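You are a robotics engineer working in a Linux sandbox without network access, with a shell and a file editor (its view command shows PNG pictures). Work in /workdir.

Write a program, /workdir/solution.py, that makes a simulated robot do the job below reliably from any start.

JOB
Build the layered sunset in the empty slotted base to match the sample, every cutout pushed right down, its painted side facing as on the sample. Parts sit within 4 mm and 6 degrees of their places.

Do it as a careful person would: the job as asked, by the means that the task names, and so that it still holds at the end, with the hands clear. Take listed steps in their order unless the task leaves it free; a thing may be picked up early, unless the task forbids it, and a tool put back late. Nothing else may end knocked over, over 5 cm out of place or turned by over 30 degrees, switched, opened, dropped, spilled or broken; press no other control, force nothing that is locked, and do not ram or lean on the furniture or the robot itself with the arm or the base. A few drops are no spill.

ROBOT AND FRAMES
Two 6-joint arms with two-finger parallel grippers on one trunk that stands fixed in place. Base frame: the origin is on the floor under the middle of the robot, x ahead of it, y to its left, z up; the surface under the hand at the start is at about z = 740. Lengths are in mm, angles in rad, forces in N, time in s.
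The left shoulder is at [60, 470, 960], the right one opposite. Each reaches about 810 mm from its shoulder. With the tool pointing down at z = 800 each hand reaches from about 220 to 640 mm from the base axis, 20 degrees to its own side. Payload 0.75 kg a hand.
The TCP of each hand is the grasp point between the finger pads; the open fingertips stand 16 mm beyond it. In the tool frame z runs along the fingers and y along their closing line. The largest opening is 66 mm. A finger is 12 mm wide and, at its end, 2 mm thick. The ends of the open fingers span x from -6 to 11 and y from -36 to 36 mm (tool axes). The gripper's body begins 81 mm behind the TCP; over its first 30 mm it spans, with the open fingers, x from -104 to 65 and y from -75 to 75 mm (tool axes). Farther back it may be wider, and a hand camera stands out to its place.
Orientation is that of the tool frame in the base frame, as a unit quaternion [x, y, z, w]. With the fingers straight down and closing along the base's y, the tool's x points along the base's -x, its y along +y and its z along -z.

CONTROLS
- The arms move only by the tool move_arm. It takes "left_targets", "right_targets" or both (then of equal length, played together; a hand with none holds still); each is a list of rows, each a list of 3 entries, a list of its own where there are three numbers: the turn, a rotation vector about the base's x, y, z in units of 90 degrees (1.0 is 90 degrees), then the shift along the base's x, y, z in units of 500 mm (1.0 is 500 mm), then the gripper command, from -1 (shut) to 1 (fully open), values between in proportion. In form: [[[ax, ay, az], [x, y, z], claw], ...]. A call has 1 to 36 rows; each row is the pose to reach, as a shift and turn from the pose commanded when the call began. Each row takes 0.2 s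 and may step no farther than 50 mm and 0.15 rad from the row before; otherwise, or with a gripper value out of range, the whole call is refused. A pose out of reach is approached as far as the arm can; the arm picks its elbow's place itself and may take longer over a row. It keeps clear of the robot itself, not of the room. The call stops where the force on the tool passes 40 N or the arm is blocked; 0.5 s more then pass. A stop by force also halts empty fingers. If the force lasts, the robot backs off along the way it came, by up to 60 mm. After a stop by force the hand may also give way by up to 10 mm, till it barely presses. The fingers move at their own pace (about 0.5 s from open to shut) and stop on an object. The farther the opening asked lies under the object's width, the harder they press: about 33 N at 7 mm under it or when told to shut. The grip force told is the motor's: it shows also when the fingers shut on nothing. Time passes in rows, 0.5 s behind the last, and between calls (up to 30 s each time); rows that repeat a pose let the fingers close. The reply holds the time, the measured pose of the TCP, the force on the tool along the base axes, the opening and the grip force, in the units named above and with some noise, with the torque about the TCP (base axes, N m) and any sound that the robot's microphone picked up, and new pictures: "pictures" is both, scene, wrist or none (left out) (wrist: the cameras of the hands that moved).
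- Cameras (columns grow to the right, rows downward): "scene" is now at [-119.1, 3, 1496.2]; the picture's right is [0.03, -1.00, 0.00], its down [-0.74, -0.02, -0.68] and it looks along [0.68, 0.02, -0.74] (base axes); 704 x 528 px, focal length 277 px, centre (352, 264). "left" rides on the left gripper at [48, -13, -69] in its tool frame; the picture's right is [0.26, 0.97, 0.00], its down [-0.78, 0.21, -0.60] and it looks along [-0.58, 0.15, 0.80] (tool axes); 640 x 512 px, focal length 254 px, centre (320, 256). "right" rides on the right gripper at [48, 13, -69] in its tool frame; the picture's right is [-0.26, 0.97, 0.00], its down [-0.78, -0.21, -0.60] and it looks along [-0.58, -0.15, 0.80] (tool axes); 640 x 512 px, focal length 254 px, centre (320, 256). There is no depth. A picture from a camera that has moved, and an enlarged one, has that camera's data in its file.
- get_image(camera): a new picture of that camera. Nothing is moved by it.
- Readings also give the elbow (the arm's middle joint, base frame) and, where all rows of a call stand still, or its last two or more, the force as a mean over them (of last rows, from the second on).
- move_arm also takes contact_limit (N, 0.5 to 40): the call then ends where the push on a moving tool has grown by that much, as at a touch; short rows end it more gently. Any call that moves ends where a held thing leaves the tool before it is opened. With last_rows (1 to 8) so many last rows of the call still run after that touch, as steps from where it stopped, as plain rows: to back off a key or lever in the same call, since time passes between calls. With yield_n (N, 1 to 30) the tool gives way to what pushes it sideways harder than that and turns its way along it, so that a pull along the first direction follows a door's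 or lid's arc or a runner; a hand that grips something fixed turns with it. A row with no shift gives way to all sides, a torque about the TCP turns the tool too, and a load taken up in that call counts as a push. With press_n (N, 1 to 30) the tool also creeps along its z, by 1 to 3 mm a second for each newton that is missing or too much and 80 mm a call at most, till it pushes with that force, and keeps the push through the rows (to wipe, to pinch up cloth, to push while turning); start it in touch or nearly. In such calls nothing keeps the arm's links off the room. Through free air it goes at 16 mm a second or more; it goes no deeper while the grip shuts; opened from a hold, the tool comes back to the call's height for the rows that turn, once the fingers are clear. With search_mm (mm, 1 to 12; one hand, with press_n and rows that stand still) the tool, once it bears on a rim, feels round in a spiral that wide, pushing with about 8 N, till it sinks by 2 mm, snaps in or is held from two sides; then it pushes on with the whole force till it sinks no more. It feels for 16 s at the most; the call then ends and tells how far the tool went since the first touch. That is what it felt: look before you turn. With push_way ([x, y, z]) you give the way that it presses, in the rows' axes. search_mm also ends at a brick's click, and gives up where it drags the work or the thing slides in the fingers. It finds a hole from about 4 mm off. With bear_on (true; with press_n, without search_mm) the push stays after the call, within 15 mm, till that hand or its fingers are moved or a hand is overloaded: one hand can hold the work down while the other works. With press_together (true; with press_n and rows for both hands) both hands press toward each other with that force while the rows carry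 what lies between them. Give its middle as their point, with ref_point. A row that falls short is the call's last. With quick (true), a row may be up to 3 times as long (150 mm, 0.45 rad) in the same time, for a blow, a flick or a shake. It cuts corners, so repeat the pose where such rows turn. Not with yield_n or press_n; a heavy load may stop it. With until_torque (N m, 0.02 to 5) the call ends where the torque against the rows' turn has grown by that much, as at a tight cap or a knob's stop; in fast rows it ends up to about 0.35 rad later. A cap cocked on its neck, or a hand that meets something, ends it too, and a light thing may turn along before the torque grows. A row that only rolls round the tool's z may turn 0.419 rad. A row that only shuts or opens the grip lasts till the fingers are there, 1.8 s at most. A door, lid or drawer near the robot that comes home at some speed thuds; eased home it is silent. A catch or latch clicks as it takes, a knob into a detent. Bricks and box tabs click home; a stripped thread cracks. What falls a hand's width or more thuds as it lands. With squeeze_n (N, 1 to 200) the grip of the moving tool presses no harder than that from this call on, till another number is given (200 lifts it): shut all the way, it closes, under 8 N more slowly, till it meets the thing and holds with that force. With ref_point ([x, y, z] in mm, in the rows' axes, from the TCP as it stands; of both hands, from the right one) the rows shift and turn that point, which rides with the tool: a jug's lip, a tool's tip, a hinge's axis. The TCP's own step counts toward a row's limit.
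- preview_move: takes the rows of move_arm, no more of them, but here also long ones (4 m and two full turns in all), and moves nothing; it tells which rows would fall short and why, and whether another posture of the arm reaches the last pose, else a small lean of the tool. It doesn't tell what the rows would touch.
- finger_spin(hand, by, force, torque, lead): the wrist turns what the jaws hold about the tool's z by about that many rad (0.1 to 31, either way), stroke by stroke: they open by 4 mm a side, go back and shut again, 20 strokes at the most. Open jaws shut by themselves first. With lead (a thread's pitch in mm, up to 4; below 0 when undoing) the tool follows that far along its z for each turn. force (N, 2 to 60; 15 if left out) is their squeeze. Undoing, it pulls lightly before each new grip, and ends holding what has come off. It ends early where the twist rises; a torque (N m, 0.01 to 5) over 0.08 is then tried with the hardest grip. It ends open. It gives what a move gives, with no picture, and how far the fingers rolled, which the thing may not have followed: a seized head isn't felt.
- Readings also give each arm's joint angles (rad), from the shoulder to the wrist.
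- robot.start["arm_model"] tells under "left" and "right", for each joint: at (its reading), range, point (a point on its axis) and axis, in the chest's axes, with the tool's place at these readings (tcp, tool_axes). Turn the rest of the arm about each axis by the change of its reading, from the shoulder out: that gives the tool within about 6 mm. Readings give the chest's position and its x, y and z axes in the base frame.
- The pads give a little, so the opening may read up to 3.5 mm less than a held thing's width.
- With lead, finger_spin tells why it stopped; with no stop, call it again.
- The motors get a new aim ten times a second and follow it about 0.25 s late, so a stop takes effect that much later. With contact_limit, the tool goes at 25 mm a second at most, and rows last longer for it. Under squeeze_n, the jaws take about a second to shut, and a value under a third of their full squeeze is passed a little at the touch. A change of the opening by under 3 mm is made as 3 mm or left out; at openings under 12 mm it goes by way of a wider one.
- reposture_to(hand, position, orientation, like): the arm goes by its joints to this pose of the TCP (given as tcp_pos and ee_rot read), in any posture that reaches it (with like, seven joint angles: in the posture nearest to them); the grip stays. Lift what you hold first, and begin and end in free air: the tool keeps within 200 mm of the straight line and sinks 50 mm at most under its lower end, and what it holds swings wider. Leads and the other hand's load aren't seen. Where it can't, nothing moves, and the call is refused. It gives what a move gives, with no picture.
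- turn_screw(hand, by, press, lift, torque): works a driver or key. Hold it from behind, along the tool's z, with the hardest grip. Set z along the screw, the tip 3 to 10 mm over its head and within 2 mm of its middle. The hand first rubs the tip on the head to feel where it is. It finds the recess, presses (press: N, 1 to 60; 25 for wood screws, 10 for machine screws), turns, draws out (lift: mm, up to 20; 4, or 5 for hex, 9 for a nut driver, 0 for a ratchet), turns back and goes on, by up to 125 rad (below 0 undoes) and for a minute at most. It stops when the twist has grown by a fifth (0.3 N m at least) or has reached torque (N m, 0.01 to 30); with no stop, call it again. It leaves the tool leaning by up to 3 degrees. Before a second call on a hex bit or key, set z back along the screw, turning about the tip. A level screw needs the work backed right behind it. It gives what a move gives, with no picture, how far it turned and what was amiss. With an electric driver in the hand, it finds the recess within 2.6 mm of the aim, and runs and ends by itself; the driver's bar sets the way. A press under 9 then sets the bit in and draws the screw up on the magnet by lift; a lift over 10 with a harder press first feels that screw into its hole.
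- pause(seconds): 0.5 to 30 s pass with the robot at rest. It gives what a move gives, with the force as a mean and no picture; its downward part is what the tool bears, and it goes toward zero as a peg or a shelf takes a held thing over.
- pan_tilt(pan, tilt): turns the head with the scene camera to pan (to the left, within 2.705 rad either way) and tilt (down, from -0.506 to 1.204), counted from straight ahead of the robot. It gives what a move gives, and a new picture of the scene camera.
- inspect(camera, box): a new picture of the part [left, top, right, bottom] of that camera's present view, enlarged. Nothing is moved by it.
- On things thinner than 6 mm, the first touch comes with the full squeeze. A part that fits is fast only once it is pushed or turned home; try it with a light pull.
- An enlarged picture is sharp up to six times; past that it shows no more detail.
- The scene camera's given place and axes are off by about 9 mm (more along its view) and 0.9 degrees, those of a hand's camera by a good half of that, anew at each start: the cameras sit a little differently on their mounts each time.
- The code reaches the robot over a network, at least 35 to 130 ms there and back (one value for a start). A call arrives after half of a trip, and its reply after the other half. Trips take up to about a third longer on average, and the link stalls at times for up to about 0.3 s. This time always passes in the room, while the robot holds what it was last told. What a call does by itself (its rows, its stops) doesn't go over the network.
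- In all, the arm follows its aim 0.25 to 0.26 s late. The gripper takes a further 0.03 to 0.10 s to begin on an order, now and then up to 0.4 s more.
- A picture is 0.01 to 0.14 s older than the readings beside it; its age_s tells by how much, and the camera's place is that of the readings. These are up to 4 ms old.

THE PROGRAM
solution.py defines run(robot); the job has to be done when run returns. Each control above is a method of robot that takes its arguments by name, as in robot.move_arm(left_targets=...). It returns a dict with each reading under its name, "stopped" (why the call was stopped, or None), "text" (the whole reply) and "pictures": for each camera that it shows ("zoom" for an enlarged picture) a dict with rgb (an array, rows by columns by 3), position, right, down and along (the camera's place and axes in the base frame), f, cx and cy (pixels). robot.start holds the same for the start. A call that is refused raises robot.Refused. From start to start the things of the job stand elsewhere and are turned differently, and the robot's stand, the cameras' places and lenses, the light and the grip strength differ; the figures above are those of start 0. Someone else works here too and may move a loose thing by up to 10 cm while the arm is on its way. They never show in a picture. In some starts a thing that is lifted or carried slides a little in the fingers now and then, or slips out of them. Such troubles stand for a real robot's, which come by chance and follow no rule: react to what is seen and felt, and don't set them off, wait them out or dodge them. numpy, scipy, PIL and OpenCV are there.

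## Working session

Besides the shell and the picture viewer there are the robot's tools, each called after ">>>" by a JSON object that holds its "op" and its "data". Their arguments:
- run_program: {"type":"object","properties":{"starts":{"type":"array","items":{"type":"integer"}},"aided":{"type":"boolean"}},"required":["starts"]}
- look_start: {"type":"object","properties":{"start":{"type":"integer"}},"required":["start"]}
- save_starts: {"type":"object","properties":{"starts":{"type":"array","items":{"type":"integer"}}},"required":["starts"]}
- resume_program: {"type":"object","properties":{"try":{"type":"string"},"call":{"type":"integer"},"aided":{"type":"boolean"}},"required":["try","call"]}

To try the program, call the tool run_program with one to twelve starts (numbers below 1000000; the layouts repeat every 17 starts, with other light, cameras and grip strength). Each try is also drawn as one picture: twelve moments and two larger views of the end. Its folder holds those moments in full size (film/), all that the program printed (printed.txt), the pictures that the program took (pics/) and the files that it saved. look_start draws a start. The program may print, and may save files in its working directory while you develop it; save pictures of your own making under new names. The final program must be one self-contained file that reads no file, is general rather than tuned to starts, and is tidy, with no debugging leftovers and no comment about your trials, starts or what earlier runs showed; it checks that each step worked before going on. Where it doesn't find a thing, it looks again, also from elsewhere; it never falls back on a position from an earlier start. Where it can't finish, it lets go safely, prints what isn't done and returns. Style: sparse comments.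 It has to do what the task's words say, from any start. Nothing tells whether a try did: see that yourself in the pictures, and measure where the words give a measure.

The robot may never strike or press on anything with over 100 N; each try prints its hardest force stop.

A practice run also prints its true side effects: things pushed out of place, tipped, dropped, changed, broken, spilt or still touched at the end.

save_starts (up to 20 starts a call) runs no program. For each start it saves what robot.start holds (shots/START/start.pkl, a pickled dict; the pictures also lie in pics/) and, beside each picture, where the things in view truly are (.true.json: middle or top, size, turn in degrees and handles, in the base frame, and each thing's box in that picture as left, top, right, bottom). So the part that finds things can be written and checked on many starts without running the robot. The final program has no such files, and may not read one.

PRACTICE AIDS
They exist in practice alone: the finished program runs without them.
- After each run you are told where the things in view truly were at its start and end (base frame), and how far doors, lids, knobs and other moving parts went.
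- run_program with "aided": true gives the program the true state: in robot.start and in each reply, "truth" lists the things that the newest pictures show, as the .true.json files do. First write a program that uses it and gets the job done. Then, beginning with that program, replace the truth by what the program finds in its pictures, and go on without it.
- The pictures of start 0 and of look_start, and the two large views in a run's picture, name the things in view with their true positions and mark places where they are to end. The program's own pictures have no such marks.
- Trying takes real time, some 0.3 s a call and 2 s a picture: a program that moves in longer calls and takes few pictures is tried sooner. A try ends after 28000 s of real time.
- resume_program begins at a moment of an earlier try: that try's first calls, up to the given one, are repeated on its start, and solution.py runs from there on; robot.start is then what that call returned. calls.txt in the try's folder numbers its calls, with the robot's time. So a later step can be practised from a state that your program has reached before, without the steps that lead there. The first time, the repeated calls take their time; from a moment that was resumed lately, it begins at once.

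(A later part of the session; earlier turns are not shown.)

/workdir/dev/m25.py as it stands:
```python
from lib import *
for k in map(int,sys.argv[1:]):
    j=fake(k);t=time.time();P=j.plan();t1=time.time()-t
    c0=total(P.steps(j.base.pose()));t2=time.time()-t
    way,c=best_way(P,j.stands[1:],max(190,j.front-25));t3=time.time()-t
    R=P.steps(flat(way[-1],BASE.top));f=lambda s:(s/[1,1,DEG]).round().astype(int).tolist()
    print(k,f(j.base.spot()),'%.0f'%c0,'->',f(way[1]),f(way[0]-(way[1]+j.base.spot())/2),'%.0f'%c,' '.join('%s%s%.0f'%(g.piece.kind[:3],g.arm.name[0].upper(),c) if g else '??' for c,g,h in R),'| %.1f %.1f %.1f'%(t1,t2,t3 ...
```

View /workdir/start0/pics/000_scene.png

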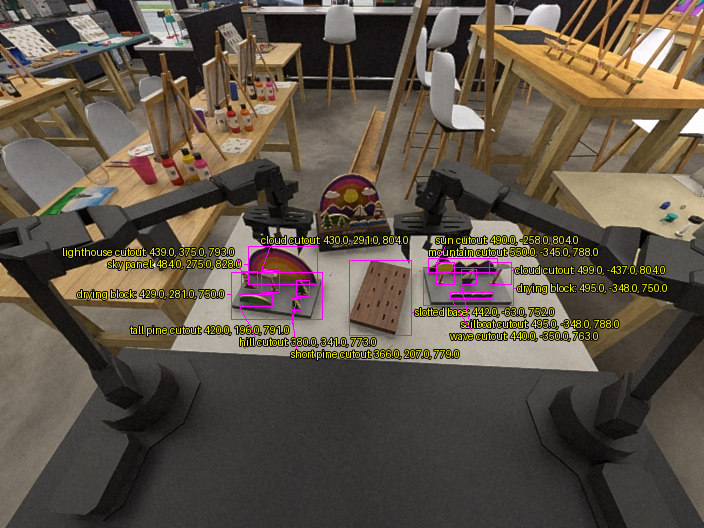

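```bash
cd /workdir; cat dev/e6.py dev/e7.py; for r in runs/012_start14 runs/012_start6 runs/013_start14 runs/014_start16 runs/014_start7; do echo == $r; ls $r; head -c 2500 $r/printed.txt; done
```

```text
def run(robot):
    x=X(robot)
    tr=robot.start['truth']
    bl=[t for t in tr if t['name']=='sailboat cutout']
    h='left' if max(bl,key=lambda t:t['centre'][0])['centre'][1]>0 else 'right'
    o='right' if h=='left' else 'left'
    b=max(bl,key=lambda t:t['centre'][0])
    x.go(o,pose(down(0),[250,470 if o=='left' else -470,1100]))
    B=pose(rv([0,0,np.radians(b['yaw'])]),b['centre'][:2]+[760])
    ps={'left':[(-55,-55,20,65),(80,-55,26,40),(-95,0,40,55),(-10,0,52,65),(85,0,38,52),(-60,55,70,100),(60,55,70,100)],'right':[(-35,-55,10,45),(35,-55,10,45),(-90,0,52,65),(0,0,35,50),(90,0,52,65),(-60,55,35,70),(60,55,35,70)]}[h]
    for px,py,pz,r in ps:
        P=B[:3,:3]@[px,py,pz]+B[:3,3]
        R=B[:3,:3]@rv([np.radians(42),0,0])@down(90)
        d=R@np.array([-.17,0,.985]);cam=P-d*(250+max(py,0)*.5)
        T=pose(R,cam-R@[48,0,-69])
        p=x.go(h,T,pictures='wrist',hold=2,tag='full')['pictures'][h]
        x.zoom(h,p,P,max(54,r*1.25),tag='zoom')
    x.go(h,pose(down(0),[330,230 if h=='left' else -230,1000]))
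    x.go(h,pose(down(0),[480,-130,900]))
    for g in (1,0,-.5,-1):
        x.by(h,g=g,hold=3,pictures='wrist',tag='finger');x.rec('fz',robot.inspect(camera=h,box=[160,100,480,356]))
    x.dump()
def run(robot):
    x=X(robot);rng=np.random.default_rng(1);out=[]
    tr=robot.start['truth'];b=[t for t in tr if t['name']=='slotted base'][0]['centre']
    for h,sg in(('left',1),('right',-1)):
        x.go('right' if h=='left' else 'left',pose(down(0),[250,-470*sg,1100]))
        k=Kin(robot.start,h);sh=np.array([60,470*sg,960.])
        c=np.array([t for t in tr if t['name']==('sky panel' if sg>0 else 'sailboat cutout')][0]['centre'],float)
        for i in range(12):
            P=np.r_[c[:2]+rng.uniform(-50,50,2)-[30,0],rng.uniform(950,1000)] if i<6 else np.r_[np.array(b[:2])+rng.uniform(-30,30,2)+[-50,40*sg],rng.uniform(880,940)]
            az=np.arctan2(P[1]-sh[1],P[0]-sh[0]);R=down(np.degrees(az)+rng.uniform(-80,80))@rv([0,-np.radians(rng.uniform(0,20)),0])
            while np.linalg.norm(P-200*R[:,2]-sh)>585: P[:2]-=5*np.array([np.cos(az),np.sin(az)])
            if i in(0,6): x.go(h,pose(x.C[h][:3,:3],np.r_[x.C[h][:2,3],1000]))
            x.go(h,pose(R,P),g=1 if i%2==0 else -.3,hold=2,pictures='wrist',tag=h+('R' if i<6 else 'B'))
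        P=np.array([330,40*sg,860.]);G=pose(down(-60*sg)@rv([0,-.25,0]),P)
        o=x.go(h,G);q0=k.ik(G,np.array(o[h+'_joint angles'])[k.j])
        H=np.array([4.5,16,5,4,5,7])*1e-3
        for amp in(.03,.015,.008,.004):
            for i in range(10):
                s=rng.choice([-1,1],6) if i<4 else np.array([1,1,1,1,-1,1])
                q=q0+rng.normal(0,.002,6)
                rows=[q-s*(amp+H)]*3+[q+s*H]*2
                C=x.C[h];Ts=[k.fk(r) for r in rows]
                x.o=robot.move_arm(**{h+'_targets':[[list(logr(T[:3,:3]@C[:3,:3].T)/(np.pi/2)),list((T[:3,3]-C[:3,3])/500),-.3] for T in Ts]},quick=False) if amp<.02 else None
                if x.o is None:
                    x.go(h,Ts[0],hold=2);x.go(h,Ts[-1],hold=1)
                x.C[h]=Ts[-1]
                out.append((h,amp,s,q,k.ik(x.T(h),q),np.array(x.o[h+'_joint angles'])[k.j]))
    x.dump();pickle.dump((out,robot.start),open('j.pkl','wb'))
== runs/012_start14
calls.txt
film
film.png
log.pkl
pics
printed.txt
solution.py
== runs/012_start6
calls.txt
film
film.png
log.pkl
pics
printed.txt
solution.py
== runs/013_start14
calls.txt
film
film.png
log.pkl
pics
printed.txt
solution.py
== runs/014_start16
calls.txt
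film
film.png
j.pkl
log.pkl
pics
printed.txt
solution.py
== runs/014_start7
calls.txt
film
film.png
j.pkl
log.pkl
pics
printed.txt
solution.py
```

```bash
cd /workdir/dev; python3 m25.py $(seq 0 16)
```

```text
0 [442, -63, -15] 80 -> [344, -49, -45] [0, 0, 0] 17 wavR1 shoL1 ligL4 hilL0 saiR0 cloR1 mouR1 sunR2 cloL1 skyL1 talL0 | 1.1 1.3 1.8
1 [420, 88, -95] 21 -> [280, 18, -95] [0, 0, 0] 8 wavR1 shoL0 ligL1 hilL0 saiR0 cloR0 mouR1 sunR1 cloL0 skyL1 talL0 | 1.0 1.2 1.6
2 [476, 75, -32] 256 -> [322, -23, -62] [0, 0, 0] 17 wavR1 shoL0 ligL3 hilL0 saiR0 cloR1 mouR3 sunR2 cloL0 skyL1 talL0 | 1.0 1.2 1.5
3 [376, -63, -167] 118 -> [334, -21, -177] [0, 0, 0] 21 wavR2 cloL3 hilL1 shoL1 mouR1 talL2 cloR1 saiR1 sunR0 skyL6 ligL1 | 1.4 1.6 2.4
4 [336, 46, -179] 22 -> [322, 4, -179] [0, 0, 0] 17 cloR1 saiR1 wavR3 cloL1 hilL1 shoL1 ligL0 mouR2 sunR1 skyL4 talL1 | 0.9 1.1 1.4
5 [516, 55, -174] 106 -> [348, 69, -144] [0, 0, 0] 20 shoL0 hilL0 mouR2 sunR2 cloR1 wavR3 saiR2 ligL1 cloL1 skyL3 talL0 | 1.0 1.1 2.1
6 [455, 82, -5] 132 -> [399, 26, -5] [0, 0, 0] 34 cloL2 shoL2 ligL4 hilL1 mouR5 sunL5 wavR4 saiR3 cloR4 skyL3 talL1 | 0.9 1.0 1.7
7 [398, 38, -126] 21 -> [314, 38, -116] [0, 0, 0] 10 wavR1 shoL0 ligL1 hilL0 mouR1 saiR1 sunR1 cloL1 cloR0 skyL2 talL0 | 0.9 1.1 1.4
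8 [529, -12, 92] 277 -> [277, 44, 92] [0, 0, 0] 18 cloL0 hilL1 shoL1 ligL0 mouR1 sunR1 wavR4 saiR2 cloR0 skyL2 talL4 | 1.2 1.4 1.8
9 [448, -5, 36] 220 -> [322, 23, 66] [0, 0, 0] 20 talL3 cloL0 hilL2 shoL3 mouR1 sunR1 wavR4 saiR1 cloR0 skyL0 ligL1 | 1.2 1.4 1.9
10 [427, -1, -37] 121 -> [315, -15, -67] [0, 0, 0] 13 wavR1 shoL0 ligL2 hilL0 saiR0 cloR0 mouR1 sunR1 cloL0 skyL1 talL0 | 1.1 1.2 1.6
11 [369, 66, 90] 43 -> [271, -32, 90] [0, 0, 0] 16 wavR2 talL3 cloL0 hilL2 shoL2 saiR1 ligL0 mouR1 sunR2 cloR0 skyL1 | 1.2 1.4 1.7
12 [345, 44, -170] 20 -> [331, 44, -170] [0, 0, 0] 18 shoL0 hilL1 mouR2 sunR1 cloR1 wavR4 saiR3 ligL1 cloL2 skyL3 talL0 | 1.0 1.1 2.0
13 [430, 125, 176] 45 -> [360, 181, 196] [0, 0, 0] 25 shoL0 ligL0 hilL0 sunL1 wavL5 saiL4 cloR6 mouL4 cloL0 skyL0 talL0 | 1.4 1.6 2.9
14 [497, 16, 175] 79 -> [371, 30, 185] [0, 0, 0] 39 hilL2 shoL1 cloR4 saiR4 wavR5 mouR10 ligL1 sunR5 cloL1 skyL4 talL1 | 1.1 1.3 2.0
15 [442, 127, -57] 117 -> [274, 57, -87] [0, 0, 0] 12 wavR1 shoL0 ligL1 hilL0 mouR1 saiR1 sunR1 cloL0 cloR1 skyL0 talL0 | 1.3 1.5 1.8
16 [352, -26, -154] 69 -> [324, 2, -124] [0, 0, 0] 15 wavR1 shoL0 ligL1 hilL0 cloR0 saiR0 mouR1 sunR1 cloL2 skyL4 talL0 | 1.3 1.5 1.8
```

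```bash
cd /workdir; cat dev/e4.py dev/e5.py; for r in runs/007_start35 runs/008_start1 runs/009_start1 runs/010_start10 runs/011_start10; do echo == $r; head -c 1800 $r/printed.txt; done
```

```text
def run(robot):
    x=X(robot)
    x.go('right',pose(down(0),[300,-300,1050]))
    x.go('right',pose(rv([np.pi/2,0,0])@DOWN,[400,-60,1000]))
    def shots(P,half=110):
        p=robot.get_image(camera='right')['pictures']['right']
        x.zoom('right',p,P,half)
    # fingers
    for yaw in (0,90):
        x.go('left',pose(down(yaw),[350,90,970]),g=-.6,hold=2)
        shots([350,90,1010],130)
    A=pose(rv([0,0,np.radians(-94)]),[465,401,760])
    for name,px,py,gz in [('tall',85,0,58),('hill',-55,-55,32),('sky',0,55,135)]:
        P=A[:3,:3]@[px,py,gz]+A[:3,3]
        x.go('left',pose(down(86),[P[0],P[1],1000]),g=-.2)
        x.go('left',pose(down(86),P+[0,0,40]),pictures='wrist')
        x.go('left',pose(down(86),P))
        o=x.by('left',g=-1,hold=3,pictures='wrist');print(name,o['left_tcp_pos'],P,o['left_gripper_width'],o['left_grip_force'])
        o=x.by('left',(0,0,40),step=10,pictures='wrist');print(o['left_tcp_pos'],o['left_force'],o['stopped'])
        x.go('left',pose(down(86),[P[0],P[1],1100]))
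        x.go('left',pose(down(0),[350,70,1000+gz]),pictures='wrist')
        shots([350,70,1000],160 if name!='tall' else 60)
        x.go('left',pose(down(90),[350,70,1000+gz]))
        if name=='tall': shots([350,70,1000],60)
        x.go('left',pose(down(90),[290,100,1000+gz]))
        x.go('left',pose(down(90),[290,100,760+gz]))
        x.by('left',g=1,hold=2)
        x.by('left',(0,0,200))
    x.dump()
def run(robot):
    x=X(robot)
    x.go('right',pose(down(0),[250,-470,1100]))
    x.go('left',pose(down(0),[300,100,950]),g=-1)
    b=[t for t in robot.start['truth'] if t['name']=='slotted base'][0]
    B=pose(rv([0,0,np.radians(b['yaw'])]),b['centre'][:2]+[764])
    P=min([B[:3,:3]@[sx*75,sy*92,0]+B[:3,3] for sx in(-1,1) for sy in(-1,1)],key=lambda p:np.hypot(p[0]-60,p[1]-470))
    x.go('left',pose(down(0),P+[0,0,150]));x.go('left',pose(down(0),P+[0,0,8]))
    c=B[:3,3];loc=B[:3,:3].T@(P-c);sg=-np.sign(loc[0]*loc[1])
    for a in range(10,110,10):
        Q=rv([0,0,sg*np.radians(a)])@(P-c)+c
        o=x.go('left',pose(down(0),Q+[0,0,8]),step=5);print(o['left_tcp_pos'],o['left_force'],o['stopped'])
    x.by('left',(0,0,200))
    x.go('left',pose(down(0),[250,470,1100]))
    robot.pan_tilt(pan=0,tilt=.85)
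    x.dump()
== runs/007_start35
== runs/008_start1
[502.6, 142.4, 767.7] [11.7, -5.4, 1.4] None
[487.0, 145.7, 767.2] [10.9, -2.5, 1.9] None
[467.3, 146.3, 767.3] [9.8, -2.4, 0.5] None
[448.5, 145.2, 767.6] [8.8, -1.1, 2.2] None
[426.8, 144.4, 768.1] [8.4, -1.5, 0.6] None
[407.3, 144.6, 768.8] [9.2, -0.5, 2.4] None
[388.0, 143.1, 769.2] [8.8, -0.7, 2.4] None
[367.7, 142.6, 770.1] [7.8, -0.7, 1.7] None
== runs/009_start1
tall [459.7, 314.4, 820.7] [459.07069973 316.20705573 818.        ] 5.5 20.9
[451.5, 317.8, 847.8] [-0.5, 0.6, -3.0] None
hill [411.5, 458.0, 795.4] [413.97058329 459.70262882 792.        ] 4.9 21.0
[406.3, 459.0, 826.1] [-0.5, 0.0, -4.1] None
sky [516.9, 397.9, 897.7] [519.86602276 397.16339394 895.        ] 5.5 21.2
[513.7, 398.2, 920.2] [0.4, 0.4, -3.2] None
== runs/010_start10
[364.9, 142.2, 765.7] [3.3, -3.7, -1.7] None
[342.4, 130.3, 765.1] [3.7, -4.2, -3.3] None
[322.1, 114.7, 765.8] [1.2, -0.6, -2.3] None
[304.3, 95.8, 770.3] [-3.4, 4.1, 0.3] None
[293.2, 73.7, 772.0] [-2.0, 4.3, 1.8] None
[282.1, 49.8, 771.7] [-1.4, 5.6, 1.2] None
[277.9, 28.0, 771.1] [-3.7, 8.5, 2.2] None
== runs/011_start10
[400.0, 122.6, 762.2] [6.8, -4.1, -2.4] None
[389.6, 120.6, 766.8] [6.7, -2.6, 0.2] None
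[377.5, 115.4, 769.9] [8.1, 0.4, 3.4] None
[361.8, 103.1, 773.9] [5.6, 0.6, 3.1] None
[351.8, 94.8, 776.4] [1.7, 9.6, 8.8] None
[340.9, 77.7, 777.7] [0.2, 14.2, 13.4] None
[333.5, 57.8, 778.0] [-1.5, 17.1, 16.3] None
[327.8, 37.1, 778.1] [-2.8, 15.9, 15.0] None
[323.9, 13.9, 777.8] [-3.4, 15.7, 14.6] None
[323.2, -8.6, 777.6] [-3.6, 16.0, 13.0] None
```

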